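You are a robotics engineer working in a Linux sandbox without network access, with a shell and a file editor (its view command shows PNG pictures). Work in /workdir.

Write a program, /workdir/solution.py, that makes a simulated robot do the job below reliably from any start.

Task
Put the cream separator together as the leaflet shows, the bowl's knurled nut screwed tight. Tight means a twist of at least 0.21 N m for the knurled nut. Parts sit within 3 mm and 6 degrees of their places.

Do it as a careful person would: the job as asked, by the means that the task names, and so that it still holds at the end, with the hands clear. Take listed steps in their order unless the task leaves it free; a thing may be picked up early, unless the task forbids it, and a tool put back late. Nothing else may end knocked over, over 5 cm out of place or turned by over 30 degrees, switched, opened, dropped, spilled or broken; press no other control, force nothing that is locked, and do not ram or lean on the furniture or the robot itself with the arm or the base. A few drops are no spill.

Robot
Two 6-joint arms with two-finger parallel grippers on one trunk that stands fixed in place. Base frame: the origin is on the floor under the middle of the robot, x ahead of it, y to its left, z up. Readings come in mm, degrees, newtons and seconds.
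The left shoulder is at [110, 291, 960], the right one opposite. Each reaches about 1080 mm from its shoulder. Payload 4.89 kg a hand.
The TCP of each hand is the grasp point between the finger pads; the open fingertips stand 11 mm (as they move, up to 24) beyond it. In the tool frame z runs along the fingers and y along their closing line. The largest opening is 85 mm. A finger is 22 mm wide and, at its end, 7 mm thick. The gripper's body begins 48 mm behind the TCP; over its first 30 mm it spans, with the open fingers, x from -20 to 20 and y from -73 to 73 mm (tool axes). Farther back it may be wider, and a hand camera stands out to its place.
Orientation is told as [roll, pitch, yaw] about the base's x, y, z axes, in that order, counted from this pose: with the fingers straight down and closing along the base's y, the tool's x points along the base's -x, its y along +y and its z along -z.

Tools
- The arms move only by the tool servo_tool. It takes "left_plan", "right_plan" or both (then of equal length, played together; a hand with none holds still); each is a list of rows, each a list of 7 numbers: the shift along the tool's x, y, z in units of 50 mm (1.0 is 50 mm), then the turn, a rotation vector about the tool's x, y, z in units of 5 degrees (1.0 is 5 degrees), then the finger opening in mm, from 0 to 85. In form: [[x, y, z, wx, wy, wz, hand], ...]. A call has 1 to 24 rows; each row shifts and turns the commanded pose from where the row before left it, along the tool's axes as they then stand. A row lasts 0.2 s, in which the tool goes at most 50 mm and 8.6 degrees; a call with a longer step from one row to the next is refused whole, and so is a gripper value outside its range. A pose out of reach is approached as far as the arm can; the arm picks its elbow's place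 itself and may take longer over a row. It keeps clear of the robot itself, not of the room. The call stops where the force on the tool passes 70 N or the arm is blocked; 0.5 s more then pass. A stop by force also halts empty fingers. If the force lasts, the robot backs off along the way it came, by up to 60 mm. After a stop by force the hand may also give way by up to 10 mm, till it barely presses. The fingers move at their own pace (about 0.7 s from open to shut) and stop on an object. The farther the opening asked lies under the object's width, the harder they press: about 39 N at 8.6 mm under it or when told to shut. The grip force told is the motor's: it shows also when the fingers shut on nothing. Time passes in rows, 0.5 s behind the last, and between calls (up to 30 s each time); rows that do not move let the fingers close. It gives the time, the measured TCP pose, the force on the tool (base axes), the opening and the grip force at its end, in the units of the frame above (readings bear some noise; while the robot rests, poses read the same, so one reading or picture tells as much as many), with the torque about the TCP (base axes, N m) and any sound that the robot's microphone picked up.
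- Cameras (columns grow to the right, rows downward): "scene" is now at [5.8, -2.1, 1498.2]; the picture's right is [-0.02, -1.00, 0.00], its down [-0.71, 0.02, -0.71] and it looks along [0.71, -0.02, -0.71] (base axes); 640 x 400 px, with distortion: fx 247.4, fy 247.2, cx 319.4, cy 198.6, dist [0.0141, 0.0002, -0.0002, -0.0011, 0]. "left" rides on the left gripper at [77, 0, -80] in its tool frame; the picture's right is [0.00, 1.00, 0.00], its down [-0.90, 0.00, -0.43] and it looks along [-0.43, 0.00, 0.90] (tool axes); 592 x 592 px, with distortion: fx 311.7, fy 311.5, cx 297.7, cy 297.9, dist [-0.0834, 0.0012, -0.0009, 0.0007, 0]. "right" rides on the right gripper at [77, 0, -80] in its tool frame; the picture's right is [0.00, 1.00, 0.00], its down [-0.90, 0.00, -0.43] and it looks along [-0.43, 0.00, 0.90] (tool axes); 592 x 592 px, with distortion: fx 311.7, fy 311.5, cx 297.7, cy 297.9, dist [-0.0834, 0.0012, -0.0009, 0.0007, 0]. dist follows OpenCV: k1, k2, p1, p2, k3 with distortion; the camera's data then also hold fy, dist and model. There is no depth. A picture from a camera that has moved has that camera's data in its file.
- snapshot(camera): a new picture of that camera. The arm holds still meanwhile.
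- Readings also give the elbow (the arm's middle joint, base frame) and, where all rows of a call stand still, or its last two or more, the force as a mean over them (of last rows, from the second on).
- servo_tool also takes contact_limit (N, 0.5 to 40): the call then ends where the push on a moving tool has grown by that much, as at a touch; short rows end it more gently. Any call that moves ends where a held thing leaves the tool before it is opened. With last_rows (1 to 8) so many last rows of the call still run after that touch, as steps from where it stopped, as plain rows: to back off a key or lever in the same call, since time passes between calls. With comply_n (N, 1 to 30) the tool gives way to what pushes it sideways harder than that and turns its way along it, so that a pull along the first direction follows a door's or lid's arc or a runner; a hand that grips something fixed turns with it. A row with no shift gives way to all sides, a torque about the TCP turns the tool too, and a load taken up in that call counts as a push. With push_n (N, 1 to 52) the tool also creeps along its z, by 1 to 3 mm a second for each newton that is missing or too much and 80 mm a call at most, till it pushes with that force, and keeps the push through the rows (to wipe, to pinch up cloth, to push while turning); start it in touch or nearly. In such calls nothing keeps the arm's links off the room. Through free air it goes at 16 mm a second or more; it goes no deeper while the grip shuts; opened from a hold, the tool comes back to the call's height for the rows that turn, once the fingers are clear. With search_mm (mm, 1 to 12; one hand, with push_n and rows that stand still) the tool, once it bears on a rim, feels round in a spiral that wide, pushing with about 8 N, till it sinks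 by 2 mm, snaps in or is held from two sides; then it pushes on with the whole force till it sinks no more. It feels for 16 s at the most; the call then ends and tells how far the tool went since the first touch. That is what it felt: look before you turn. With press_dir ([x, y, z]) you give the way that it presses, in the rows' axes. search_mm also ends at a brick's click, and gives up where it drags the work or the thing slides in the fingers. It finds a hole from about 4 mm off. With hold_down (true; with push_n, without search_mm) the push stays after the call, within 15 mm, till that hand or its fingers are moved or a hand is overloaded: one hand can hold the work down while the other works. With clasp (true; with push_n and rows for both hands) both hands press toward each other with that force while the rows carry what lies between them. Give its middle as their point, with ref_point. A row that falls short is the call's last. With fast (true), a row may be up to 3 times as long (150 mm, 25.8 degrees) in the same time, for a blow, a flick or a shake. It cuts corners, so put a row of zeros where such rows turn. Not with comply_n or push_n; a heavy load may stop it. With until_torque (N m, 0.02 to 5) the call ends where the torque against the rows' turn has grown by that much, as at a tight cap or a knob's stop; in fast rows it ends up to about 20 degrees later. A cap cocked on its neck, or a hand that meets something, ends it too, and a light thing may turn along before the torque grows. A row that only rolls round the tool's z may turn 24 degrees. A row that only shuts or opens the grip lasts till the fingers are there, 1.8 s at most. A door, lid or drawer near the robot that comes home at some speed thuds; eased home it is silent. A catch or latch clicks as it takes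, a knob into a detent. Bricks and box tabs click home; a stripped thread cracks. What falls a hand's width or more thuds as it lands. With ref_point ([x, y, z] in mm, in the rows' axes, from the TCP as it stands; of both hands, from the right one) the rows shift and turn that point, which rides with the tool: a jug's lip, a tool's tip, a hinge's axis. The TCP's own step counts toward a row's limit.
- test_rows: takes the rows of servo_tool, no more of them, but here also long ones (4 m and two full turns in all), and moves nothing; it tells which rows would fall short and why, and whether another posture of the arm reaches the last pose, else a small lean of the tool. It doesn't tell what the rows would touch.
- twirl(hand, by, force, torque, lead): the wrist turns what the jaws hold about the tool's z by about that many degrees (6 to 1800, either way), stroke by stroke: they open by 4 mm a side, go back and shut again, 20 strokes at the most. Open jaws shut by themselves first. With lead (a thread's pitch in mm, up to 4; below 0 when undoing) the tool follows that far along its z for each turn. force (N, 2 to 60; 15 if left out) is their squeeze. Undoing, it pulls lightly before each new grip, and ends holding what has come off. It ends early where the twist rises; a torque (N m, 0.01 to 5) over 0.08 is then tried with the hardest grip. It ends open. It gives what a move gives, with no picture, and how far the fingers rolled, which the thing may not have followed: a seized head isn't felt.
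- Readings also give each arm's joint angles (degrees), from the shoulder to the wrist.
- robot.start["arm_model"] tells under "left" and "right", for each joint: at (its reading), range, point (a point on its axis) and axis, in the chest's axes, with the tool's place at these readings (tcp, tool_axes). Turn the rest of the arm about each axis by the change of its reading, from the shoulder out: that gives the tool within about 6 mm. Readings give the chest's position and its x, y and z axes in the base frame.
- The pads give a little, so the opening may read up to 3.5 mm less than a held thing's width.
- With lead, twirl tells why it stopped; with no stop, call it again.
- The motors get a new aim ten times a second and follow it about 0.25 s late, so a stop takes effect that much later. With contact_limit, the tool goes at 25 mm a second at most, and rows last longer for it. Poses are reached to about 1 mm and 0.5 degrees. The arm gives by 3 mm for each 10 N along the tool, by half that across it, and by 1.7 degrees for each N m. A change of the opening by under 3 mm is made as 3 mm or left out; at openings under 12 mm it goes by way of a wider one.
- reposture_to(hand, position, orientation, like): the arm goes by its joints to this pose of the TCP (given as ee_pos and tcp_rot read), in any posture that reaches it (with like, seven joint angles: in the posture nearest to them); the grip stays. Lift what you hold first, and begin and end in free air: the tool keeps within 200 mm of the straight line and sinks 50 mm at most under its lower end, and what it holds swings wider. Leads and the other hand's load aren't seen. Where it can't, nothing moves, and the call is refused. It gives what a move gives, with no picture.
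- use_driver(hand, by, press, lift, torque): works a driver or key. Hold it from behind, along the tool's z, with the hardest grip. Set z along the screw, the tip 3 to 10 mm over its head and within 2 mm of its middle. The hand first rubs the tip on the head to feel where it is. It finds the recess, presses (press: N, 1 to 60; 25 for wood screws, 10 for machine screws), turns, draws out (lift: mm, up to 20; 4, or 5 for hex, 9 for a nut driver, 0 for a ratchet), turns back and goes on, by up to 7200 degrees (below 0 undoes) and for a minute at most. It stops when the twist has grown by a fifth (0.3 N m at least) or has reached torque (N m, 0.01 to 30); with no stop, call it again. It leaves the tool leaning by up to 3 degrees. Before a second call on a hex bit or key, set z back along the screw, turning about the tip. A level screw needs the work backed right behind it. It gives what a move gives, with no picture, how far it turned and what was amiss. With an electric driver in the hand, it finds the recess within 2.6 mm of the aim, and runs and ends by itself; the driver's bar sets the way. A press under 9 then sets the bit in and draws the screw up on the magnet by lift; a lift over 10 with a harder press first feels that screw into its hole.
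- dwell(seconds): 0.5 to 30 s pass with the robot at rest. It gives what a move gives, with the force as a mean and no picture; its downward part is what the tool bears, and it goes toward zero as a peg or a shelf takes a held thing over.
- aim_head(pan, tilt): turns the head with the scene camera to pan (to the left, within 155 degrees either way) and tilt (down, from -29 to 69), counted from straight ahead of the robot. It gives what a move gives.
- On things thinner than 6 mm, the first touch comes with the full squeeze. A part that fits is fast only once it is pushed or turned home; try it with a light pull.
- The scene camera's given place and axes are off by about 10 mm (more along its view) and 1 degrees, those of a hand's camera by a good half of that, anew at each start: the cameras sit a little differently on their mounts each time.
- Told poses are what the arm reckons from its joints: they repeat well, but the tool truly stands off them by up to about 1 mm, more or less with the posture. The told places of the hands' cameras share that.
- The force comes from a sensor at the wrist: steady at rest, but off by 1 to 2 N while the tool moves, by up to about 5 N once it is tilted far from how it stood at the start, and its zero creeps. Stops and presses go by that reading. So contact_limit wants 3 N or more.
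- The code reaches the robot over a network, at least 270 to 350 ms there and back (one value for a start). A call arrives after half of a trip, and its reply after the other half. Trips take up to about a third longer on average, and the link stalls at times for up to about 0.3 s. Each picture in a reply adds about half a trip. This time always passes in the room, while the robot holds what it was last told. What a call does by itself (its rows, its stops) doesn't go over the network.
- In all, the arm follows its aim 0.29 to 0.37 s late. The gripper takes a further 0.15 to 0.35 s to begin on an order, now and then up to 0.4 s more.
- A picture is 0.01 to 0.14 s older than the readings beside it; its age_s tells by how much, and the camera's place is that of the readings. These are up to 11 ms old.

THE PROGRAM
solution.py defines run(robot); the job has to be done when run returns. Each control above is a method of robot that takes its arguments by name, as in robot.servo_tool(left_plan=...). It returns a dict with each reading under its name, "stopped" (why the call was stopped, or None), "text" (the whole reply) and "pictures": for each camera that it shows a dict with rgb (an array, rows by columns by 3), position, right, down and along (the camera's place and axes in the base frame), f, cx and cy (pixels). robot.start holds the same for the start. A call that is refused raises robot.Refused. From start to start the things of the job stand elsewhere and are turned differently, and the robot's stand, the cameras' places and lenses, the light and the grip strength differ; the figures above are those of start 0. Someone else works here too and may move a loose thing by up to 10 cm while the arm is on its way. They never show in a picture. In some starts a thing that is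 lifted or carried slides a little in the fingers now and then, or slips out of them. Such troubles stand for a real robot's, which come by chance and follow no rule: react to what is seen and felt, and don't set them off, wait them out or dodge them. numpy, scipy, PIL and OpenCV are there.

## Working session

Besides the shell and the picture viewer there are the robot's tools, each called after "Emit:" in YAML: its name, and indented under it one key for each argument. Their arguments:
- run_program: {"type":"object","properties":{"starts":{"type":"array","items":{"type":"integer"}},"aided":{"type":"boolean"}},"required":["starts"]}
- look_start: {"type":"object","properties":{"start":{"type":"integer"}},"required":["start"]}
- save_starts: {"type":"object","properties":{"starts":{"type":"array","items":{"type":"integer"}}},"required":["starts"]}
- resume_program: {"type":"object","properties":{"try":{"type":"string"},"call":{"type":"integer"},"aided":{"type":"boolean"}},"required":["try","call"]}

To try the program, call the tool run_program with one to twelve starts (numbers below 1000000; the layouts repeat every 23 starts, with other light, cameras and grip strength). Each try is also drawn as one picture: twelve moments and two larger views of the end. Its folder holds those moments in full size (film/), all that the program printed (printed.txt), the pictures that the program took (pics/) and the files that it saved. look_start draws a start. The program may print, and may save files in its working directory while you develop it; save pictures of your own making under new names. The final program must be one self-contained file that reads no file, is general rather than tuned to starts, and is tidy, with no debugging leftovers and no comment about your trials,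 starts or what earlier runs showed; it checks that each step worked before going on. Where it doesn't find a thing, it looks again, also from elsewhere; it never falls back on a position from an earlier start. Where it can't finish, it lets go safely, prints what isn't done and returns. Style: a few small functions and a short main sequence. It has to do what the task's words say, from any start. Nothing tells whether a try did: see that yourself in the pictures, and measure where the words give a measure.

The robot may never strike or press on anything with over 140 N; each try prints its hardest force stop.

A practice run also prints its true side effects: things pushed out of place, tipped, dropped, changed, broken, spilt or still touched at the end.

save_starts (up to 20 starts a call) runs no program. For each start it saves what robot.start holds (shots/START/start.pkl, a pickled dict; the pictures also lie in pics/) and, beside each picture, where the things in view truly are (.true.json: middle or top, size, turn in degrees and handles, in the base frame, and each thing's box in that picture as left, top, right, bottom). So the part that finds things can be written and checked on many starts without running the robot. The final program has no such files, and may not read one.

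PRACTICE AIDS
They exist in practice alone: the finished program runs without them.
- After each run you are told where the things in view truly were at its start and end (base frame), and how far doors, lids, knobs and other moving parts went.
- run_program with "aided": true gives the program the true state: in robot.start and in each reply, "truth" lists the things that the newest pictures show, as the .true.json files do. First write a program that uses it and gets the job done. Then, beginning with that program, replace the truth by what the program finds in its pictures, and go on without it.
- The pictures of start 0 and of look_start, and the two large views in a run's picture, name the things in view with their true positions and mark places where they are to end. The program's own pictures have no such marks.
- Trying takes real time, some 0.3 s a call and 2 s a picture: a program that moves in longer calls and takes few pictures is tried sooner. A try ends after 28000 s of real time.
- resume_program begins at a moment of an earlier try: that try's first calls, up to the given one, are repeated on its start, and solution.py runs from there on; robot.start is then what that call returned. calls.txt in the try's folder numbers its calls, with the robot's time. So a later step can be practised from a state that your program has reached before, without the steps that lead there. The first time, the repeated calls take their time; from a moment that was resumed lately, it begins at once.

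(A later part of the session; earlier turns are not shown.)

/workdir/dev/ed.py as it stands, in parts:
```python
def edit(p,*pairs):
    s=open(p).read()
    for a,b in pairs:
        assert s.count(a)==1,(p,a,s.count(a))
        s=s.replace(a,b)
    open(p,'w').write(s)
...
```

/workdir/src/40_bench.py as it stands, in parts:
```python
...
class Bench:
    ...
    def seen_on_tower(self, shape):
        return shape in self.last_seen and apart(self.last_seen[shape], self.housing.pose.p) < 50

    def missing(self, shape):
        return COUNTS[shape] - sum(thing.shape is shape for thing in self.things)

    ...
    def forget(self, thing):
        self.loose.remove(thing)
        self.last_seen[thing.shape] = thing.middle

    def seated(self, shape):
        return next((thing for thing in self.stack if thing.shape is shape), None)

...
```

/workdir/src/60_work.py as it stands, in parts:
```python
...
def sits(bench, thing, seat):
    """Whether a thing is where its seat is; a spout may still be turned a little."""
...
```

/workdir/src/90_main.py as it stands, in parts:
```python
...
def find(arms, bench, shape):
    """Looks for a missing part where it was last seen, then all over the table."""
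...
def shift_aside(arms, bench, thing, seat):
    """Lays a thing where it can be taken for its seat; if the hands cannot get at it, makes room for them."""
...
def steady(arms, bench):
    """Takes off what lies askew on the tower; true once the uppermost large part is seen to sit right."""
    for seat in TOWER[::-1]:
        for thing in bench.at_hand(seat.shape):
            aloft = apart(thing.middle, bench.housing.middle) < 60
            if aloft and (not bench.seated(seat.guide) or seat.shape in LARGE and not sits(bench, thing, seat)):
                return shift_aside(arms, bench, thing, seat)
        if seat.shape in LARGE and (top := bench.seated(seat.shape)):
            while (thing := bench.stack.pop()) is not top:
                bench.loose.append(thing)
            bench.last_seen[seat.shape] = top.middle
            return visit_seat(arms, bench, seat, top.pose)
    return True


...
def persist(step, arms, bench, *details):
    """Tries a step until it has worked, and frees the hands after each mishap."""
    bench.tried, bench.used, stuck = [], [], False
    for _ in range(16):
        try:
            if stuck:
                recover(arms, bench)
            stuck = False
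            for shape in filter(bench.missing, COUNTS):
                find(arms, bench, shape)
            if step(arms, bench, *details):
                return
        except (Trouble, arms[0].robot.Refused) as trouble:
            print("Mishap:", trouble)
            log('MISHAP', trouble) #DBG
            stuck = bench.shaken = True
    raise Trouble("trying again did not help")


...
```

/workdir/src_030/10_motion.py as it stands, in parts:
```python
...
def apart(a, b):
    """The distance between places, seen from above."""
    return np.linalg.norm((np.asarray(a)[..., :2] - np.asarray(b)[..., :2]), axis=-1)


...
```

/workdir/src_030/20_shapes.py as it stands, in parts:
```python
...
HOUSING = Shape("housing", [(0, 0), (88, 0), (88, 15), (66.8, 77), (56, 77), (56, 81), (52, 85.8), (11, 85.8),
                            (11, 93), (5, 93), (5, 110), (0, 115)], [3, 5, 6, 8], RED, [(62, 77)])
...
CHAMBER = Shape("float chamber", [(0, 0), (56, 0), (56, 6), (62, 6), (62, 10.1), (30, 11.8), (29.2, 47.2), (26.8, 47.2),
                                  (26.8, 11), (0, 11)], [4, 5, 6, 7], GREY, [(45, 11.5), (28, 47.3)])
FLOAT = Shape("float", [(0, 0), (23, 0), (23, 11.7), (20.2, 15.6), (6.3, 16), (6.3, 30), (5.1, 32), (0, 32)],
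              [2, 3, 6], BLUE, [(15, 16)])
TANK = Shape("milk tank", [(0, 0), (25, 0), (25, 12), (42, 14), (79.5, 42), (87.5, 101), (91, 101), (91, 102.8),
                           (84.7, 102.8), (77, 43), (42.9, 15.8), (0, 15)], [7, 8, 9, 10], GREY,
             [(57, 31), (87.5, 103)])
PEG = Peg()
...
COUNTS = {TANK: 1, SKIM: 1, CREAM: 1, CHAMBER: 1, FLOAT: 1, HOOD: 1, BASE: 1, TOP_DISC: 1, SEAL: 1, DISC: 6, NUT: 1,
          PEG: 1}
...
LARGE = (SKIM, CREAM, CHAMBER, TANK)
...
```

```bash
cd /workdir/dev; python3 - <<'E'
from ed import edit
edit('../src/90_main.py',("""            aloft = apart(thing.middle, bench.housing.middle) < 60
            if aloft and (not bench.seated(seat.guide) or seat.shape in LARGE and not sits(bench, thing, seat)):
                return shift_aside(arms, bench, thing, seat)
""","""            aloft, guided = apart(thing.middle, bench.housing.middle) < 60, bench.seated(seat.guide)
            if aloft and seat.shape in LARGE and not (guided and sits(bench, thing, seat)):
                return shift_aside(arms, bench, thing, seat)
            if aloft and not guided:
                bench.forget(thing)
"""),("""            for shape in filter(bench.missing, COUNTS):
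                find(arms, bench, shape)
""","""            for shape in filter(bench.missing, COUNTS):
                if not bench.rides(shape):
                    find(arms, bench, shape)
"""))
edit('../src/40_bench.py',("""    def missing(self, shape):
""","""    def rides(self, shape):
        \"\"\"The float stays in its chamber and the peg in its tank while these are fitted anew.\"\"\"
        return self.seen_on_tower(shape) and not self.seated({FLOAT: CHAMBER, PEG: TANK}.get(shape, HOUSING))

    def missing(self, shape):
"""))
E
python3 lint.py; R=$(ls ../runs | grep -E "^0(22|25|27|30)_" | while read r; do ls ../runs/$r/state_0035.pkl >/dev/null 2>&1 && echo "$(( ${r##*start} % 23 )) $r"; done | sort -n -k1,1 -s | awk '{a[$1]=$2} END{for(k in a) print a[k]}'); echo $R; echo $R | xargs -n 3 -P 2 python3 dry.py 2>&1 | cut -c1-330
```

```text
unused globals {'AllRound', 'run'}
unused methods set() unused attrs set()
long [] lines 2080
big [('hunt', 24), ('survey', 24), ('screw_nut', 25), ('__init__', 23)]
030_start0 027_start1 027_start2 030_start3 030_start4 030_start5 027_start6 027_start7 030_start8 027_start9 030_start10 025_start34 030_start12 030_start13 022_start14 027_start15 030_start16 027_start17 030_start19 022_start20 027_start21 022_start22
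030_start0 17 SHIFT peg:r y-2 l0>-0 c27 to [ 800. -270.] t89 5s | cream:r y-0 l18>18 c23 | peg:r y-90 l-35>54 c20 | rows 1302 slow 29s top 1199 cpu 21
030_start3 17 nut:r y50 l18>18 c25 | SHIFT peg:l y-64 l-5>-5 c18 to [775. 483.] t89 8s | cream:r y40 l30>30 c37 | peg:l y-60 l-35>54 c18 | rows 1337 slow 28s top 1199 cpu 25
027_start1 17 float:r y40 l38>38 c50 | peg:l y155 l-35>54 c23 | rows 1100 slow 19s top 1199 cpu 14
030_start4 17 SHIFT peg:l y29 l0>0 c12 to [717. 425.] t89 3s | peg:l y-30 l-35>54 c16 | rows 1179 slow 26s top 1199 cpu 19
027_start2 17 peg:l y174 l-35>54 c25 | rows 1177 slow 28s top 1199 cpu 15
027_start6 17 SHIFT peg:l y-75 l-0>-0 c5 to [670. 440.] t89 3s | peg:l y0 l-35>54 c14 | rows 1324 slow 30s top 1199 cpu 18
030_start5 17 SHIFT peg:l y45 l15>15 c20 to [770. 440.] t89 12s | peg:l y180 l-35>54 c39 | rows 1293 slow 23s top 1199 cpu 28
027_start9 17 peg:l y-104 l-35>54 c20 | rows 1102 slow 25s top 1199 cpu 14
027_start7 17 SHIFT peg:l y99 l-15>-15 c30 to [850. 520.] t89 3s | peg:l y180 l-35>54 c25 | rows 1219 slow 27s top 1199 cpu 19
030_start10 17 peg:l y-137 l-35>54 c23 | rows 1127 slow 22s top 1199 cpu 14
030_start8 17 hood:l y90 l18>18 c25 | SHIFT peg:l y110 l10>10 c13 to [843. 385.] t89 5s | peg:l y-150 l-35>54 c24 | rows 1232 slow 27s top 1199 cpu 22
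025_start34 17 hood:l y90 l24>24 c33 | peg:l y-94 l-35>54 c39 | rows 1181 slow 22s top 1199 cpu 15
030_start12 17 base:l y70 l24>24 c29 | float:l y-30 l30>30 c45 | peg:l y-157 l-35>54 c42 | rows 1259 slow 29s top 1199 cpu 17
027_start15 17 SHIFT peg:l y-21 l-10>-10 c42 to [ 800. -230.] t89 5s | peg:r y-90 l-35>54 c21 | rows 1191 slow 29s top 1199 cpu 21
030_start13 17 peg:l y125 l-35>54 c23 | rows 1174 slow 25s top 1199 cpu 15
022_start14 17 cream:r y-6 l24>24 c29 | peg:l y149 l-35>54 c40 | rows 1248 slow 21s top 1199 cpu 15
030_start16 17 hood:l y80 l18>18 c23 | nut:r y50 l30>30 c32 | SHIFT cream:r y32 l30>30 c64 to [ 880. -240.] t0 5s | SHIFT peg:l y-22 l-0>0 c4 to [923. 385.] t89 3s | peg:l y-150 l-35>54 c24 | rows 1333 slow 33s top 1199 cpu 25
030_start19 17 SHIFT peg:l y56 l10>10 c9 to [677. 465.] t89 3s | peg:l y-30 l-35>54 c16 | rows 1201 slow 20s top 1199 cpu 18
027_start17 17 nut:r y140 l-0>-0 c31 | SHIFT peg:l y93 l0>0 c23 to [730. 520.] t89 4s | cream:r y86 l30>30 c39 | peg:l y180 l-35>54 c25 | rows 1308 slow 26s top 1199 cpu 22
022_start20 17 SHIFT peg:l y95 l10>10 c48 to [810. 480.] t89 6s | peg:l y180 l-35>54 c31 | rows 1254 slow 31s top 1199 cpu 22
022_start22 17 SHIFT peg:l y-23 l5>5 c26 to [905. -37.] t89 8s | peg:r y-120 l-60>29 c32 | rows 1303 slow 28s top 1203 cpu 25
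027_start21 17 SHIFT cream:r y32 l24>24 c28 to [ 880. -200.] t0 4s | SHIFT peg:l y70 l10>10 c19 to [923. 465.] t89 5s | peg:l y-150 l-35>54 c24 | rows 1336 slow 30s top 1199 cpu 25
```

```bash
cd /workdir && ls && wc -l src/*.py && cat build.sh res.sh && cat dev/lab.json && ls runs 2>/dev/null | tail -30
```

```text
__pycache__
build.sh
dev
pics
res.sh
runs
shots
solution.py
solution_026.py
src
src_021
src_022
src_025
src_026
src_027
src_030
start0
tab.py
   237 src/10_motion.py
   158 src/20_shapes.py
   373 src/30_vision.py
   399 src/40_bench.py
   342 src/50_hands.py
   363 src/60_work.py
   225 src/90_main.py
  2097 total
#!/bin/bash
cd /workdir
if [ "$1" = dev ]; then cat src/*.py dev/hook.py dev/exp.py > solution.py; else cat src/*.py | grep -v '#DBG$' > solution.py; fi
python3 -m py_compile solution.py
#!/bin/bash
# res.sh RUNPREFIX CALL : build dev to resume from that state ; res.sh : fresh
cd /workdir
if [ -n "$1" ]; then p=$(ls -d /workdir/runs/$1/state_$(printf %04d $2).pkl); sed -i "1s|.*|RESUME = '$p'|" dev/exp.py; else sed -i "1s|.*|RESUME = None|" dev/exp.py; fi
head -1 dev/exp.py; ./build.sh dev
{"modes": ["tower"], "bowl": 0.7, "tower": 0.45, "tip": 0, "cap": 430}
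026_start39
026_start40
026_start41
026_start42
026_start43
026_start44
027_start1
027_start13
027_start15
027_start17
027_start19
027_start2
027_start21
027_start3
027_start5
027_start6
027_start7
027_start9
028_start1
029_start1
030_start0
030_start10
030_start12
030_start13
030_start16
030_start19
030_start3
030_start4
030_start5
030_start8
```

```bash
cd /workdir && cat src/10_motion.py src/20_shapes.py
```

```text
"""Assembles the cream separator in the order of its leaflet."""
from contextlib import suppress
from copy import copy
from dataclasses import dataclass, replace
from itertools import product

import cv2
import numpy as np
from scipy import ndimage
from scipy.optimize import least_squares
from scipy.spatial.transform import Rotation

TABLE, BOARD, LEAFLET = 740.0, 750.0, 1080.0
UP = np.array([0.0, 0.0, 1.0])
FINGERS_DOWN = np.diag([-1.0, 1.0, -1.0])
CAMERA_IN_TOOL = np.array([77.0, 0.0, -80.0])


class Trouble(Exception):
    """A step did not go as planned."""


# ---------------------------------------------------------------- geometry

def turn(vector):
    """Rotation matrix of a rotation vector in degrees."""
    return cv2.Rodrigues(np.radians(np.asarray(vector, float)))[0]


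def turn_vector(matrix):
    return Rotation.from_matrix(matrix).as_rotvec(degrees=True)


def wrap(degrees):
    return (degrees + 180.0) % 360.0 - 180.0


def heading(vector):
    return np.degrees(np.arctan2(vector[1], vector[0]))


def towards(degrees):
    return np.array([np.cos(np.radians(degrees)), np.sin(np.radians(degrees)), 0.0])


def unit(vectors):
    return vectors / np.maximum(np.linalg.norm(vectors, axis=-1, keepdims=True), 1e-9)


def angle_between(a, b):
    return np.degrees(np.arctan2(np.linalg.norm(np.cross(a, b)), a @ b))


def apart(a, b):
    """The distance between places, seen from above."""
    return np.linalg.norm((np.asarray(a)[..., :2] - np.asarray(b)[..., :2]), axis=-1)


def in_chunks(function, items):
    return np.concatenate([function(some) for some in np.array_split(items, len(items) // 1000 + 1)])


def swing(a, b):
    """The least rotation that takes direction a to direction b."""
    return turn(unit(np.cross(a, b)) * angle_between(a, b))


@dataclass
class Pose:
    p: np.ndarray
    R: np.ndarray

    def __matmul__(self, other):
        return Pose(self.p + self.R @ other.p, self.R @ other.R)

    def inverse(self):
        return Pose(-self.R.T @ self.p, self.R.T)

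    def apply(self, points):
        return np.asarray(points) @ self.R.T + self.p

    def shifted(self, shift):
        return Pose(self.p + shift, self.R)

    def at_height(self, z):
        return self.shifted((z - self.p[2]) * UP)


def upright(x, y, z, yaw=0.0):
    return Pose(np.array([x, y, z], float), turn(yaw * UP))


def tool_axes(yaw, lean=0.0, roll=0.0):
    """Fingers down, their tips swung by lean away from the camera and by roll along the closing line."""
    return turn(yaw * UP) @ turn([roll, 0, 0]) @ turn([0, -lean, 0]) @ FINGERS_DOWN


# ---------------------------------------------------------------- arms

class Arm:
    def __init__(self, robot, side):
        self.robot, self.side = robot, side
        self.sign = 1 if side == "left" else -1
        self.base = np.array([60.0, 420.0 * self.sign, 960.0])
        self.mount, self.green, self.hold = np.zeros(6), None, None
        self.left_limit = 470.0
        self.read(robot.start)
        self.opening = min(self.width, 85.0)

    def read(self, reply):
        angles = Rotation.from_euler("xyz", reply[self.side + "_tcp_rot"], degrees=True)
        self.pose = Pose(np.array(reply[self.side + "_ee_pos"], float), angles.as_matrix() @ FINGERS_DOWN)
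        self.force = np.array(reply[self.side + "_force"], float) #DBG
        self.width = reply[self.side + "_grip_width"]
        self.reply = reply
        return reply

    def bearing(self, point):
        return heading(np.asarray(point)[:2] - self.base[:2])

    def posture(self, pose):
        """The wrist's middle, the way that the arm points, the wrist's link and the forearm's end, from the base."""
        wrist = pose.p - 242 * pose.R[:, 2] - self.base
        ahead = towards(heading(wrist) + self.sign * np.degrees(np.arcsin(134 / max(np.hypot(*wrist[:2]), 135))))
        fingers = pose.R[:, 2]
        link = unit(fingers @ ahead * UP - fingers[2] * ahead)
        end = wrist - 100 * link
        return wrist, ahead, link, end @ ahead * ahead + end[2] * UP

    def sway(self, pose):
        """How many degrees more the fingers may lean out of the arm's plane; outward, the hand nears the forearm."""
        outward = np.degrees(np.arcsin(pose.R[:, 2] @ np.cross(UP, self.posture(pose)[1]) * self.sign))
        return min(49 - outward, 63 + outward)

    def spare(self, pose):
        """Roughly how many mm the arm has to spare at this pose; below 0 it cannot take it."""
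        wrist, _, link, end = self.posture(pose)
        return min(815 - np.linalg.norm(end), 3 * (168 - angle_between(-link, pose.R[:, 0])), 3 * self.sway(pose),
                   np.hypot(*wrist[:2]) - 250, self.left_limit - 8 - self.base[1] - end[1])

    def links(self, pose):
        """Points along the middle of the forearm and the wrist."""
        wrist, ahead, link, end = self.posture(pose)
        along = np.linalg.norm(end) / 2 + 18
        elbow = along * unit(end) + np.sqrt(max(425 ** 2 - along ** 2, 0)) * unit(end @ ahead * UP - end[2] * ahead)
        joints = elbow, end, wrist - 100 * link, wrist
        return self.base + np.vstack([np.linspace(a, b, 8) for a, b in zip(joints, joints[1:])])

    def off_wall(self, pose, margin=0.0):
        """The pose, shifted to the right as far as is needed to keep the forearm off the wall."""
        while (excess := self.base[1] + self.posture(pose)[3][1] + margin - self.left_limit) > 0.5:
            pose = pose.shifted([0, -excess, 0])
        return pose

    def reachable(self, pose):
        """The pose, drawn off the wall, set more upright and drawn in toward the shoulder as far as is needed."""
        for _ in range(120):
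            pose = self.off_wall(pose, 13)
            if self.sway(pose) < 0:
                pose = Pose(pose.p, turn(unit(np.cross(UP, pose.R[:, 2]))) @ pose.R)
            elif np.linalg.norm(self.posture(pose)[3]) > 809:
                pose = pose.shifted(-4 * towards(self.bearing(pose.p)))
            else:
                break
        return pose

    def column(self, pose, start, end):
        """Poses over a place from one height to another, drawn in as far as the arm's reach asks."""
        way = self.line(pose.at_height(start), pose.at_height(end), 42) if abs(end - start) > 15 else []
        return [self.reachable(other) for other in [pose.at_height(start)] + way]

    def yaw_and_lean(self, pose):
        """Splits an orientation into a yaw within the wrist's range and the rest."""
        level = swing(pose.R[:, 2], -UP) @ pose.R
        bearing = self.bearing(pose.p - 242 * pose.R[:, 2])
        yaw = bearing + wrap(heading(-level[:, 0]) - bearing)
        return yaw, turn_vector(turn(-yaw * UP) @ pose.R @ FINGERS_DOWN)

    def line(self, start, end, step):
        """Poses along a straight line, eased at both ends."""
        (yaw0, lean0), (yaw1, lean1) = self.yaw_and_lean(start), self.yaw_and_lean(end)
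        angle = np.hypot(yaw1 - yaw0, np.linalg.norm(lean1 - lean0))
        count = int(np.ceil(max(np.linalg.norm(end.p - start.p) / step, angle / 7.5, 1)))
        shares = np.cumsum([0.5] + [1.0] * (count - 1) + [0.5]) / count if count > 1 else [1.0]
        return [Pose(start.p + s * (end.p - start.p),
                     turn((yaw0 + s * (yaw1 - yaw0)) * UP) @ turn(lean0 + s * (lean1 - lean0)) @ FINGERS_DOWN)
                for s in shares]

    def send(self, rows, **options):
        plan = [[float(v) for v in row] + [float(self.opening)] for row in rows]
        return self.read(self.robot.servo_tool(**{self.side + "_plan": plan}, **options))

    def follow(self, waypoints, **options):
        """Goes along poses that lie close together; false if the hand was stopped or fell short."""
        path = [self.pose]
        for waypoint in map(self.off_wall, waypoints + waypoints[-1:]):
            step = path[-1].inverse() @ waypoint
            parts = int(max(np.linalg.norm(step.p) / 48, np.linalg.norm(turn_vector(step.R)) / 8.3)) + 1
            shares = np.linspace(0, 1, parts + 1)[1:]
            path += [path[-1] @ Pose(step.p * share, turn(turn_vector(step.R) * share)) for share in shares]
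        for first in range(0, len(path) - 1, 24):
            leg = path[first:first + 25]
            steps = [a.inverse() @ b for a, b in zip(leg, leg[1:])]
            self.send([[*(s.p / 50), *(turn_vector(s.R) / 5)] for s in steps], **options)
            if self.reply["stopped"] or np.linalg.norm(self.pose.p - leg[-1].p) > 8:
                return False
        return True

    def move(self, *poses, step=45.0, **options):
        """Goes straight from pose to pose; false if the hand was stopped or fell short."""
        path = [self.pose]
        for pose in poses:
            path += self.line(path[-1], pose, step)
        return self.follow(path[1:], **options)

    def roam(self, *poses):
        """Like move, through free air, and only as far as the arm reaches."""
        path = [self.pose]
        for pose in poses:
            path += self.line(path[-1], pose, 45)
        return self.follow([self.reachable(pose) for pose in path[1:]])

    def settle(self, pose):
        """Goes to a pose nearby and takes out what is left of the error."""
        for share in (1.0, 0.7, 0.7):
            miss = pose.p - self.pose.p
            if np.linalg.norm(miss[:2]) < 0.55 and abs(miss[2]) < 1:
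                break
            if not self.move(pose.shifted((share - 1) * miss), step=10.0, contact_limit=8):
                raise Trouble("the hand has met something")

    def grip(self, opening):
        self.opening = float(np.clip(opening, 0, 85))
        self.send([[0] * 6] * 3)

    def look(self):
        return View(self.robot.snapshot(camera=self.side)["pictures"][self.side], self)


# ---------------------------------------------------------------- the parts

GREEN, GREY, WOOD, GOLD, BLUE, RED, BLACK = range(7)
TINTS = np.array([[0, 0], [0.24, 0.12], [0.52, -0.35], [0.55, -0.9], [-0.25, 0.65], [1.1, 0.05]], np.float32)


def circle(radius, z, count):
    angles = np.arange(count) * 2 * np.pi / count
    return np.c_[radius * np.cos(angles), radius * np.sin(angles), np.full(count, z)]


class Shape:
    """A turned part: its section as (radius, height) corners, and which of them show as edges."""

    def __init__(self, name, section, edges, colour, patches, rest=TABLE):
        self.name, self.colour, self.rest = name, colour, rest
        self.section = np.array(section, float)
        self.radius, self.height = self.section.max(0)
        self.solid = np.zeros((int(self.height * 4) + 2, int(self.radius * 4) + 2), np.uint8)
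        cv2.fillPoly(self.solid, [np.round(self.section * 4).astype(np.int32)], 1)
        underneath = np.maximum.accumulate(self.solid[::-1])[::-1][::2, ::2]
        self.gaps = cv2.distanceTransform(1 - np.pad(underneath, (0, 200)), cv2.DIST_L2, 5) / 2
        self.points = np.vstack([circle(r, z, int(np.clip(2 * r, 24, 90))) for r, z in self.section[edges]])
        self.tangents = unit(np.cross(UP, self.points))
        self.patches = np.vstack([circle(r, z, 12) for r, z in patches])
        self.skin = np.vstack([circle(r, z, 16) for r, z in section] + [np.linspace(0 * UP, self.height * UP, 9)])

    def distance(self, points):
        """Roughly how far points (in the part's frame) are from the part and from the room under it."""
        spots = np.round(2 * np.c_[points[:, 2], apart(points, 0 * UP)]).astype(int)
        return np.maximum(self.gaps[tuple(spots.clip(0, np.array(self.gaps.shape) - 1).T)], -points[:, 2] - 5)

    def outline(self, eye):
        """Points on the edges that this eye may see, and their tangents."""
        return self.points, self.tangents

    def contains(self, points):
        column = np.round(np.hypot(points[..., 0], points[..., 1]) * 4).astype(int)
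        row = np.round(points[..., 2] * 4).astype(int)
        rows, columns = self.solid.shape
        inside = (row >= 0) & (row < rows) & (column < columns)
        return inside & (self.solid[row.clip(0, rows - 1), column.clip(0, columns - 1)] > 0)

    def hides(self, points, eye):
        """Which of these points the part itself hides from the eye (all in its own frame)."""
        depths = np.arange(1.5, 2 * self.radius + self.height, 1.0)[:, None]
        return in_chunks(lambda some: self.contains(some[:, None] + unit(eye - some)[:, None] * depths).any(1), points)


class AllRound(Shape):
    """A part as it shows from any side: with all its corners, and with the lines along its flanks."""

    def __init__(self, shape):
        corners = shape.section
        sides = [(a, b) for a, b in zip(corners, np.roll(corners, -1, 0)) if a[0] + b[0] and np.hypot(*(b - a)) > 6]
        middles = [(a + b) / 2 + 0.4 * unit(b - a)[::-1] * [1, -1] for a, b in sides]
        super().__init__(shape.name, corners, [1], shape.colour, middles)
        distinct = corners[(corners[:, 0] > 0) & (apart(corners, np.roll(corners, -1, 0)) > 1.5)]
        self.points = np.vstack([circle(r, z, int(30 + r / 2)) for r, z in distinct])
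        self.tangents = unit(np.cross(UP, self.points))
        self.flanks = [(a, b) for a, b in sides if b[1] > a[1] + 5]

    def outline(self, eye):
        points, tangents = [self.points], [self.tangents]
        for a, b in self.flanks:
            outward, upward = unit(b - a)
            cosine = (upward * a[0] + outward * (eye[2] - a[1])) / (upward * np.hypot(*eye[:2]) + 1e-6)
            line = np.linspace(a, b, int(np.hypot(*(b - a)) / 2))[1:-1] + 0.4 * np.array([upward, -outward])
            for sign in (-1, 1) if abs(cosine) < 1 else ():
                plane = np.array([towards(heading(eye) + sign * np.degrees(np.arccos(cosine))), UP])
                points.append(line @ plane)
                tangents.append(np.tile(unit(b - a) @ plane, (len(line), 1)))
        return np.vstack(points), np.vstack(tangents)


class Peg(Shape):
    """The tap peg: its tip at the origin, its shaft along z and the long side of its head along x."""
    HEAD, CORE, ROUND, SHAFT = 110 * UP, np.array([15.7, 4.1, 6.9]), 3.0, 5.75

    def __init__(self):
        super().__init__("tap peg", [(0, 0), (6, 0), (6, 100), (20, 100), (20, 120), (0, 120)], [1], RED, [(0, 0)])
        self.patches = np.array([[5.8 * x, 5.8 * y, z] for x, y, _ in circle(1, 0, 8) for z in range(10, 95, 12)])
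        self.skin = np.vstack([self.skin[-9:], self.HEAD + np.array(list(product((-19, 19), (-7, 7), (-10, 10))))])

    def distance(self, points):
        head = np.abs(points - self.HEAD) - self.CORE
        shaft = np.stack([np.hypot(points[..., 0], points[..., 1]) - self.SHAFT, np.abs(points[..., 2] - 55) - 55], -1)
        return np.minimum(*(np.linalg.norm(np.maximum(d, 0), axis=-1) for d in (head, shaft + self.ROUND))) - self.ROUND

    def contains(self, points):
        return self.distance(points) < -0.4

    def outline(self, eye):
        side = unit(np.cross(UP, eye))
        marks = [(sign * self.SHAFT * side + z * UP, UP) for sign in (-1, 1) for z in range(8, 98, 5)]
        down = unit(np.cross(side, eye - 4 * UP))
        down *= -np.sign(down[2])
        end = self.ROUND * (UP + down) + (self.SHAFT - self.ROUND) * unit(down * [1, 1, 0])
        marks += [(end + k * side, side) for k in np.linspace(-1, 1, 5)]
        for axis, half in zip(np.eye(3), self.CORE):
            across = np.cross(axis, unit(eye - self.HEAD))
            across, count = unit(across), int(half * np.linalg.norm(across))
            for normal, share in product((across, -across), np.linspace(-0.85, 0.85, count)):
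                ridge = self.HEAD + np.sign(normal.round(6)) * self.CORE + self.ROUND * normal
                marks.append((ridge + share * half * axis, axis))
        return tuple(np.array(column) for column in zip(*marks))


HOUSING = Shape("housing", [(0, 0), (88, 0), (88, 15), (66.8, 77), (56, 77), (56, 81), (52, 85.8), (11, 85.8),
                            (11, 93), (5, 93), (5, 110), (0, 115)], [3, 5, 6, 8], RED, [(62, 77)])
BASE = Shape("bowl base", [(6.5, 0), (34, 0), (34, 10), (28, 10), (28.1, 11.4), (11.6, 29.2), (8.8, 29.2), (8.8, 80),
                           (5, 83), (0, 83), (0, 22), (5, 22)], [2, 4, 5, 8], GREY, [(20, 21), (31, 10)])
SEAL = Shape("rubber seal", [(29.8, 2), (32, 0), (33.9, 2), (32, 4)], [0, 2], BLACK, [(32, 3.5)], TABLE + 24)
DISC = Shape("cone disc", [(27, 0), (28, 0), (28, 1.7), (12.6, 17.5), (9.6, 17.5), (9.6, 16.2), (12.4, 16.2)],
             [2, 3, 4], GREY, [(21, 9)], TABLE + 22)
TOP_DISC = Shape("necked top disc", [(27, 0), (28, 0), (28, 1.7), (12.5, 17.5), (12.5, 33), (9.7, 33), (9.7, 17)],
                 [2, 3, 4, 5], GOLD, [(21, 9)], TABLE + 22)
HOOD = Shape("bowl hood", [(30, 0), (34, 0), (34, 22.3), (17, 39.6), (17, 57), (9.4, 57), (9.4, 38), (30, 20)],
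             [2, 3, 4, 5], GREY, [(25, 31), (13, 57)])
NUT = Shape("knurled nut", [(10.2, 0), (15.8, 0), (15.8, 11.3), (8.8, 12.4)], [1, 2, 3], GOLD, [(12.5, 12)])
SKIM = Shape("skim milk spout", [(58.5, 0), (62, 0), (62, 62.7), (58.7, 62.7), (58.5, 36), (23.5, 74), (23.5, 71),
                                 (58.5, 30)], [1, 2, 3, 5], GREY, [(35, 62), (60, 62)])
CREAM = Shape("cream spout", [(51.8, 0), (54.8, 0), (56.8, 2.4), (56.8, 7), (62, 7), (62, 50), (58.5, 50), (58.5, 12),
                              (22, 33), (20, 32.5), (51.8, 7)], [5, 6, 9], GOLD, [(35, 25), (60, 50)])
CHAMBER = Shape("float chamber", [(0, 0), (56, 0), (56, 6), (62, 6), (62, 10.1), (30, 11.8), (29.2, 47.2), (26.8, 47.2),
                                  (26.8, 11), (0, 11)], [4, 5, 6, 7], GREY, [(45, 11.5), (28, 47.3)])
FLOAT = Shape("float", [(0, 0), (23, 0), (23, 11.7), (20.2, 15.6), (6.3, 16), (6.3, 30), (5.1, 32), (0, 32)],
              [2, 3, 6], BLUE, [(15, 16)])
TANK = Shape("milk tank", [(0, 0), (25, 0), (25, 12), (42, 14), (79.5, 42), (87.5, 101), (91, 101), (91, 102.8),
                           (84.7, 102.8), (77, 43), (42.9, 15.8), (0, 15)], [7, 8, 9, 10], GREY,
             [(57, 31), (87.5, 103)])
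PEG = Peg()
STAND = Shape("stand", [(0, 0), (12.5, 0), (12.5, 37), (8, 43), (0, 43)], [2], WOOD, [(4, 43)])
BAR = Shape("piece of the seal's bar", [(0, 0), (11, 0), (11, 24), (0, 24)], [2], WOOD, [(4, 24)])
COUNTS = {TANK: 1, SKIM: 1, CREAM: 1, CHAMBER: 1, FLOAT: 1, HOOD: 1, BASE: 1, TOP_DISC: 1, SEAL: 1, DISC: 6, NUT: 1,
          PEG: 1}
ALL_ROUND = {shape: shape if shape in (SEAL, PEG) else AllRound(shape) for shape in COUNTS}
LARGE = (SKIM, CREAM, CHAMBER, TANK)
PIPES = {SKIM: np.linspace([72, 0, 44.5], [136, 0, 38.5], 9), CREAM: np.linspace([72, 0, 19], [136, 0, 13.5], 9)}
PIPE_RADII = np.linspace(10.3, 8.6, 9)


@dataclass(eq=False)
class Seat:
    """A step of the leaflet: the height of the part's foot when home and when it first enters, and its guide."""
    shape: Shape
    height: float
    entry: float
    guide: Shape = HOUSING
    yaws: tuple = tuple(range(0, 360, 10))


BOWL = [Seat(BASE, 833, 855), Seat(SEAL, 843, 916), *(Seat(DISC, 847.7 + 2.9 * i, 916) for i in range(6)),
        Seat(TOP_DISC, 865, 916), Seat(HOOD, 847.3, 916), Seat(NUT, 912.8, 916)]
TOWER = [Seat(SKIM, 817.2, 917, yaws=(90,)), Seat(CREAM, 873.1, 917, SKIM, (-90,)), Seat(CHAMBER, 916, 924, CREAM),
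         Seat(FLOAT, 927, 964, CHAMBER), Seat(TANK, 951, 964, CHAMBER), Seat(PEG, 967, 990, TANK, (-90, 90))]
```

```bash
cd /workdir && cat src/30_vision.py
```

```text
# ---------------------------------------------------------------- seeing

WINDOWS = (4, 2.5, 1.5, 1.5)


def fingertip(opening):
    """How far the fingertips stand beyond the TCP at this opening."""
    return np.sqrt(57.15 ** 2 - (opening / 2 - 5.5) ** 2) - 32.85


def mount_pose(mount):
    return Pose(mount[:3], turn(mount[3:]))


def alignment(field, normals):
    """1 where an edge of the picture has this normal, -1 where it runs across."""
    nx, ny = normals[..., 0], normals[..., 1]
    return field[..., 0] * (nx * nx - ny * ny) + field[..., 1] * 2 * nx * ny


class View:
    """A picture of a hand's camera, with colours told relative to the table's green."""

    def __init__(self, picture, arm):
        self.arm, self.tool, self.opening = arm, arm.pose, arm.width
        self.told = Pose(arm.pose.apply(CAMERA_IN_TOOL),
                         np.array([picture[k] for k in ("right", "down", "along")], float).T)
        self.focal = np.array([picture["f"], picture["fy"]])
        self.centre = np.array([picture["cx"], picture["cy"]])
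        self.dist = np.array(picture["dist"], float)
        self.size = np.array(picture["rgb"].shape[1::-1])
        smooth = cv2.GaussianBlur(picture["rgb"].astype(np.float32), (0, 0), 0.8) + 4
        tint = np.log(smooth[..., [0, 2]] / smooth[..., 1:2])
        if arm.green is None:
            table = (tint < -0.04).all(2) & (smooth[..., 1] > 40)
            arm.green = np.median(tint[table], 0), np.median(smooth[table, 1])
        tint -= arm.green[0]
        self.labels = np.argmin([((tint - colour) ** 2).sum(2) for colour in TINTS], 0).astype(np.uint8)
        light = smooth.max(2)
        around = cv2.morphologyEx(light, cv2.MORPH_CLOSE, np.ones((21, 21)))
        self.dark = light < np.minimum(0.62 * around, 0.75 * arm.green[1])
        self.image = smooth * np.float32(95 / arm.green[1])
        redness = self.image[..., 0] * np.float32(np.exp(-arm.green[0][0] - TINTS[GREY, 0])) - self.image[..., 1]
        self.reddened = np.dstack([self.image / 10, redness])
        gx, gy = (cv2.Sobel(20 * np.sqrt(self.image), -1, *order, scale=1 / 8) for order in ((1, 0), (0, 1)))
        field = np.dstack([(gx * gx - gy * gy).sum(2), 2 * (gx * gy).sum(2)])
        self.field = cv2.GaussianBlur(field / (np.linalg.norm(field, axis=2, keepdims=True) + 25), (0, 0), 0.8)

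    def mask(self, colour):
        return self.dark if colour == BLACK else self.labels == colour

    @property
    def eye(self):
        return self.told @ mount_pose(self.arm.mount)

    def project(self, points, eye=None):
        local = (eye or self.eye).inverse().apply(points)
        flat = (local[..., :2] / np.maximum(local[..., 2:], 1.0)).clip(-1.6, 1.6)
        x, y = flat[..., 0], flat[..., 1]
        k1, k2, p1, p2, k3 = self.dist
        r2 = x * x + y * y
        gain = 1 + r2 * (k1 + r2 * (k2 + r2 * k3))
        return self.centre + self.focal * np.stack([x * gain + 2 * p1 * x * y + p2 * (r2 + 2 * x * x),
                                                    y * gain + 2 * p2 * x * y + p1 * (r2 + 2 * y * y)], -1)

    def on_plane(self, pixels, z):
        matrix = np.array([[self.focal[0], 0, self.centre[0]], [0, self.focal[1], self.centre[1]], [0, 0, 1]])
        flat = cv2.undistortPoints(np.array(pixels, float).reshape(-1, 1, 2), matrix, self.dist)[:, 0]
        rays = np.c_[flat, np.ones(len(flat))] @ self.eye.R.T
        return self.eye.p + rays * (z - self.eye.p[2]) / np.minimum(rays[:, 2:], -1e-3)

    def at(self, image, pixels):
        spots = np.round(pixels).astype(int).clip(0, self.size - 1)
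        return image[spots[..., 1], spots[..., 0]]

    def shows(self, points):
        """Which points lie in the picture and not behind the gripper."""
        pixels = self.project(points)
        seen = ((pixels > 4) & (pixels < self.size - 5)).all(-1)
        eye, local = (self.tool.inverse().apply(p) for p in (self.eye.p, points))
        half, tip = self.opening / 2, fingertip(self.opening) + 1
        boxes = np.array([[(-13, half - 1, -30), (13, half + 14, tip)], [(-20, half / 2, -50), (20, 75, -24)],
                          [(-20, 0, -150), (20, 75, -42)]])
        for corners in np.r_[boxes, boxes * [1, -1, 1]]:
            with np.errstate(divide="ignore", invalid="ignore"):
                a, b = ((corner - eye) / (local - eye) for corner in corners)
            enter, leave = np.minimum(a, b).max(-1), np.maximum(a, b).min(-1)
            seen &= ~((enter < leave) & (enter < 1) & (leave > 0))
        return seen

    def covered(self, things, margin=3):
        """The mask of what these parts cover."""
        mask = np.zeros(self.size[::-1], np.uint8)
        for shape, pose in things:
            lumps = [np.vstack([circle(max(r + margin, 0), z, 24) for r, z in shape.section])]
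            if shape in PIPES:
                ring = circle(max(12 + margin, 0), 0, 12)[:, ::-1]
                lumps.append(np.vstack([PIPES[shape][0] + ring - [10, 0, 0], PIPES[shape][-1] + ring + [10, 0, 0]]))
            for lump in lumps:
                cv2.fillConvexPoly(mask, cv2.convexHull(self.project(pose.apply(lump)).astype(np.int32)), 1)
        return mask > 0

    def normals(self, points, tangents):
        pixels = self.project(points)
        along = unit(self.project(points + 0.2 * tangents) - pixels)
        return pixels, np.stack([along[..., 1], -along[..., 0]], -1)

    def edges(self, image, pixels, normals, window):
        """Offset along each normal to the best edge within the window, and that edge's strength."""
        offsets = np.arange(-np.ceil(window) - 1, np.ceil(window) + 1.1, 0.5)
        across = normals[:, ::-1] * [-1, 1]
        lines = [((pixels + k * across)[:, None] + offsets[:, None] * normals[:, None]).astype(np.float32)
                 for k in (-1.5, 0, 1.5)]
        profile = sum(cv2.remap(image, line, None, cv2.INTER_CUBIC) for line in lines) / 3
        slope = np.linalg.norm(profile[:, 2:] - profile[:, :-2], axis=2)
        before, here, after, offsets = slope[:, :-2], slope[:, 1:-1], slope[:, 2:], offsets[2:-2]
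        peaks = here * (here >= before) * (here >= after)
        best = np.arange(len(pixels)), (np.sqrt(peaks) * np.exp(-(offsets / window) ** 2)).argmax(1)
        bend = np.minimum(before[best] - 2 * here[best] + after[best], -1e-6)
        return offsets[best[1]] + (0.25 * (before[best] - after[best]) / bend).clip(-0.5, 0.5), peaks[best]


def visible(view, shape, pose, points, screens=()):
    """Which of a part's own points show; screens are other (shape, pose) pairs in the way."""
    world = pose.apply(points)
    seen = view.shows(world)
    for other, place in ((shape, pose), *screens):
        local, eye = (place.inverse().apply(p) for p in (world, view.eye.p))
        if other is not shape or place is not pose:
            ahead = np.linalg.norm(local, axis=1, keepdims=True) - other.radius - other.height / 2
            local = local + unit(eye - local) * np.maximum(ahead, 0)
        seen &= ~other.hides(local, eye)
    return seen


@dataclass
class Trace:
    """Edges in a view that go with points of a part."""
    view: View
    points: np.ndarray
    pixels: np.ndarray
    normals: np.ndarray
    weights: np.ndarray

    def errors(self, pose, eye=None):
        return ((self.view.project(pose.apply(self.points), eye) - self.pixels) * self.normals).sum(1)


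def trace(view, shape, pose, window, screens=()):
    points, tangents = shape.outline(pose.inverse().apply(view.eye.p))
    seen = visible(view, shape, pose, points, screens)
    if seen.sum() < 15:
        return None
    pixels, normals = view.normals(pose.apply(points[seen]), tangents[seen] @ pose.R.T)
    offsets, strength = view.edges(view.reddened if shape is PEG else view.image, pixels, normals, window)
    return Trace(view, points[seen], pixels + offsets[:, None] * normals, normals, ((strength - 2) / 7).clip(0, 1))


@dataclass
class Sighting:
    pose: Pose
    match: float
    colour: float
    share: float

    @property
    def worth(self):
        return self.match * min(self.colour / 0.7, 1) * min(self.share / 0.6, 1)


def best_of(sightings):
    return max(sightings, key=lambda sighting: sighting.worth, default=None)


def appraise(found, shape, pose, screens):
    """The shares of a part's edges that are matched, of its faces that have its colour, and of it that shows."""
    view, eye = found.view, pose.inverse().apply(found.view.eye.p)
    aligned = alignment(unit(view.at(view.field, found.pixels)), found.normals) > 0.75
    hits = (np.abs(found.errors(pose)) < 0.9) * aligned * np.minimum(2 * found.weights, 1)
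    patches = shape.patches[visible(view, shape, pose, shape.patches, screens)]
    colours = view.at(view.mask(shape.colour), view.project(pose.apply(patches)))
    bare = ~shape.hides(shape.outline(eye)[0], eye)
    return hits.mean(), colours.sum() / max(len(colours), 4), len(hits) / max(bare.sum(), 1)


def fit(views, shape, start, shift=(5, 5, 0), tilt=(0, 0, 0), screens=(), windows=WINDOWS, frame=None):
    """Fits a part's edges to the pictures; it may be off by so much along and about the axes of the frame."""
    def posed(change):
        return frame @ Pose(change[:3], turn(change[3:])) @ local

    def errors(change):
        return np.concatenate([found.errors(posed(change)) for found in traces])

    frame = frame or upright(*start.p)
    local, change = frame.inverse() @ start, np.zeros(6)
    prior = np.diag(1 / np.square(np.r_[shift, tilt] + 0.01))
    for window in windows:
        traces = [found for view in views if (found := trace(view, shape, posed(change), window, screens))]
        if not traces:
            return Sighting(start, 0, 0, 0)
        for _ in range(2):
            misses = errors(change)
            slopes = np.stack([(errors(change + d) - misses) * 100 for d in np.eye(6) / 100], 1)
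            weighted = slopes.T * np.concatenate([found.weights for found in traces]) / (1 + (3 * misses / window) ** 2)
            change -= np.linalg.solve(weighted @ slopes + prior, weighted @ misses + prior @ change)
    return Sighting(posed(change), *np.mean([appraise(found, shape, posed(change), screens) for found in traces], 0))


def hunt(view, shape, start, shift, tilt, screens=(), frame=None):
    """Like fit, for a part that may be far off: tries many poses by chance and narrows down on the likeliest."""
    frame = frame or upright(*start.p)
    windows = (32, 16, 8, *WINDOWS) if shape is PEG else WINDOWS
    seen = fit([view], shape, start, np.minimum(shift, 2), np.minimum(tilt, 3), screens, windows, frame)
    points, tangents = shape.outline(start.inverse().apply(view.eye.p))
    shown = np.flatnonzero(visible(view, shape, start, points, screens))
    if seen.match > 0.72 or len(shown) < 15:
        return seen
    local, shown = frame.inverse() @ start, shown[::len(shown) // 80 + 1]
    points, tangents = local.apply(points[shown]), tangents[shown] @ local.R.T
    chance, others = np.random.default_rng(0), []
    for reach in (0.3, 0.6, 1.0):
        changes = np.zeros((1, 6))
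        for scale, blur in ((reach, 5), (0.3 * reach, 3), (0.1, 1.5), (0.03, 0.5)):
            changes = chance.choice(changes, 1500) + scale * np.r_[shift, tilt] * chance.standard_normal((1500, 6))
            turns = Rotation.from_rotvec(changes[:, 3:], degrees=True).as_matrix().transpose(0, 2, 1)
            moved = frame.apply(points @ turns + changes[:, None, :3])
            pixels, normals = view.normals(moved, tangents @ turns @ frame.R.T)
            scores = alignment(view.at(cv2.GaussianBlur(view.field, (0, 0), blur), pixels), normals).mean(1)
            changes = changes[np.argsort(-scores)[:60]]
        others += [fit([view], shape, frame @ Pose(change[:3], turn(change[3:])) @ local,
                       np.minimum(shift, 2), np.minimum(tilt, 3), screens, frame=frame) for change in changes[:2]]
    other = best_of(others)
    return other if other.worth > seen.worth + 0.03 else seen


def edge_scores(view, shape, places):
    """How well the picture's edges run along those of the standing part, for many places at once."""
    pixels, normals = view.normals(places[:, None] + shape.points[::2], shape.tangents[::2])
    return alignment(view.at(view.field, pixels), normals).mean(1)


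def lying_peg(head, bearing, on_edge):
    """The peg on the table with its head here and its tip toward the bearing."""
    rise = 19.3 if on_edge else 7.2
    axes = turn(bearing * UP) @ turn([0, np.degrees((rise - 6.1) / 106) - 90, 0]) @ turn((0 if on_edge else 90) * UP)
    return Pose(np.r_[head[:2], TABLE + rise] - axes @ PEG.HEAD, axes)


def fit_lying_peg(view, pose, screens=()):
    head = upright(*pose.apply(PEG.HEAD))
    window = 7 * view.focal[0] / np.linalg.norm(head.p - view.eye.p)
    return fit([view], PEG, pose, (5, 5, 0), (0, 0, 4), screens, np.geomspace(window, 1.5, 5), head)


def search_peg(view, centre, span, allowed):
    """Sightings of the lying peg: a red bar with a wide end and nothing red beside it."""
    red = view.mask(RED)
    heads = view.on_plane(np.r_[np.argwhere(red[::2, ::2])[:, ::-1] * 2, [view.centre]], TABLE + 12)
    heads = heads[np.unique(np.round(heads / 3), axis=0, return_index=True)[1]]
    heads = heads[(np.linalg.norm(heads[:, :2] - centre[:2], axis=1) < 1.4 * span + 110) & allowed(heads)]
    if not len(heads):
        return []
    inside = [(x, 0, -6) for x in range(14, 108, 10)] + [(0, y, 0) for y in (-6, 0, 6)]
    outside = [(x, y, -8) for x in range(30, 110, 15) for y in (-13, 13)] + [(122, 0, -8), (-20, 0, -5)]
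    bearings = np.arange(0, 360, 3)

    def share(marks, bearing):
        return view.at(red, view.project(heads[:, None] + np.array(marks) @ turn(bearing * UP).T)).mean(1)

    scores = np.array([share(inside, bearing) - share(outside, bearing) for bearing in bearings])
    row, column = np.unravel_index(scores.argmax(), scores.shape)
    if scores.max() < 0.45:
        return []
    ends = (heads[column], bearings[row]), (heads[column] + 100 * towards(bearings[row]), bearings[row] + 180)
    seen = [fit_lying_peg(view, lying_peg(head + slide * towards(bearing), bearing, on_edge))
            for (head, bearing), slide, on_edge in product(ends, (-7, 0, 7), (False, True))]
    return sorted(seen, key=lambda sighting: -sighting.worth)[:2]


def search(view, shape, centre, span, foot, most, allowed=lambda places: np.ones(len(places), bool)):
    """Sightings of a part that rests at the height foot within span mm of a place, the best first."""
    if shape is PEG:
        return search_peg(view, centre, span, allowed)
    step = max(2 * (view.eye.p[2] - foot - shape.height / 2) / view.focal[0], 1.0)
    offsets = np.arange(-span, span + step, step)
    places = np.stack(np.meshgrid(centre[0] + offsets, centre[1] + offsets, [foot]), -1).reshape(-1, 3)
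    near = np.pad(cv2.dilate(view.mask(shape.colour).astype(np.uint8), np.ones((3, 3)))[1:-1, 1:-1], 1)
    for patches, share in ((shape.patches[:12:6], 0.4), (shape.patches[::2], 0.5)):
        shares = in_chunks(lambda some: view.at(near, view.project(some[:, None] + patches)).mean(1), places)
        places = places[shares > share]
    places = places[view.shows(places + shape.height * UP) & allowed(places)]
    if not len(places):
        return []
    scores = in_chunks(lambda some: edge_scores(view, shape, some), places)
    sightings = []
    while len(sightings) < most and scores.max() > 0.1:
        best = places[scores.argmax()]
        sightings.append(fit([view], shape, upright(*best), (5, 5, 1)))
        scores[np.linalg.norm(places - best, axis=1) < 0.7 * shape.radius] = 0
    return sorted(sightings, key=lambda sighting: -sighting.worth)


def attitudes(count):
    """Attitudes whose z axes are spread evenly all round, and whose x axes are level."""
    tilts = np.degrees(np.arccos(np.linspace(1, -1, count)))
    return [turn(137.5 * i * UP) @ turn([tilt, 0, 0]) for i, tilt in enumerate(tilts)]


def match_map(view, field, shape, pose, shifts):
    """How well the picture's edges run along the part's outline when that is shifted by so many pixels."""
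    eye = pose.inverse().apply(view.eye.p)
    points, tangents = (marks[::2] for marks in shape.outline(eye))
    bare = ~shape.hides(points, eye)
    pixels, normals = view.normals(pose.apply(points[bare]), tangents[bare] @ pose.R.T)
    return alignment(view.at(field, pixels + shifts[:, None]), normals).sum(1) / (bare.sum() + 30)


def polish(views, shape, poses, screens=()):
    """The best fit from these poses; while it is poor, it is tried again from a little way off."""
    def fitted(pose):
        frame = upright(*pose.apply(shape.height / 2 * UP))
        return fit(views, shape, pose, (5, 5, 5), (8, 8, 8), screens, (6, 4, 3, 2, 1.5), frame)

    best, seen = 0, max(map(fitted, poses), key=lambda sighting: sighting.match)
    while best + 0.02 < seen.match < 0.65:
        best, nearby = seen.match, [seen.pose @ mount_pose(4 * step) for step in np.r_[np.eye(6)[:5], -np.eye(6)[:5]]]
        seen = max(seen, *map(fitted, nearby), key=lambda sighting: sighting.match)
    return seen


def locate(views, shape, centre, screens):
    """The likeliest sighting of a part that lies in any attitude, with its middle near this place."""
    middles = centre + (20 + shape.radius / 3) * np.array(list(product(np.linspace(-1, 1, 25), repeat=3)))
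    middle, fields, shifts = shape.height / 2 * UP, [], []
    for view in views:
        fields.append(cv2.GaussianBlur(view.field * ~view.covered(screens, -2)[..., None], (0, 0), 2))
        pixels = 3 * np.round((view.project(middles) - view.project(centre)) / 3)
        shifts.append(np.unique(pixels, axis=0, return_inverse=True))
    guesses = []
    for axes in attitudes(400)[:200 if shape is SEAL else None]:
        scores = sum(match_map(view, field, shape, Pose(centre - axes @ middle, axes), distinct)[index.ravel()]
                     for view, field, (distinct, index) in zip(views, fields, shifts))
        guesses.append((scores.max(), Pose(middles[scores.argmax()] - axes @ middle, axes)))
    poses = []
    for _, pose in sorted(guesses, key=lambda guess: -guess[0]):
        if len(poses) < 25 and all(angle_between(pose.R[:, 2], other.R[:, 2]) > 12 for other in poses):
            poses.append(pose)
    return polish(views, shape, poses)


def calibrate(arm, sightings):
    """Finds how the camera sits on its mount from (view, shape, pose, key); one key is one standing part."""
    keys = list({key: pose.p.copy() for _, _, pose, key in sightings}.items())
    index = {key: i for i, (key, _) in enumerate(keys)}
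    values = np.r_[arm.mount, np.ravel([place[:2] for _, place in keys])]

    def standing(values, shape, key):
        return upright(*values[6 + 2 * index[key]:8 + 2 * index[key]], shape.rest)

    def residuals(values):
        errors = [t.errors(standing(values, shape, key), t.view.told @ mount_pose(values[:6])) * t.weights
                  for t, shape, key in traces if t]
        return np.r_[0.4 * np.arcsinh(np.concatenate(errors) / 0.4), values[:6] / [6, 6, 8, 0.5, 0.5, 0.5]]

    traces = [(trace(view, shape, pose, 2), shape, key) for view, shape, pose, key in sightings]
    for _ in range(2):
        values = least_squares(residuals, values, x_scale="jac", max_nfev=25).x
        arm.mount = values[:6]
        traces = [(trace(view, shape, standing(values, shape, key), 1.5), shape, key)
                  for view, shape, _, key in sightings]
    return values[6:8]
```

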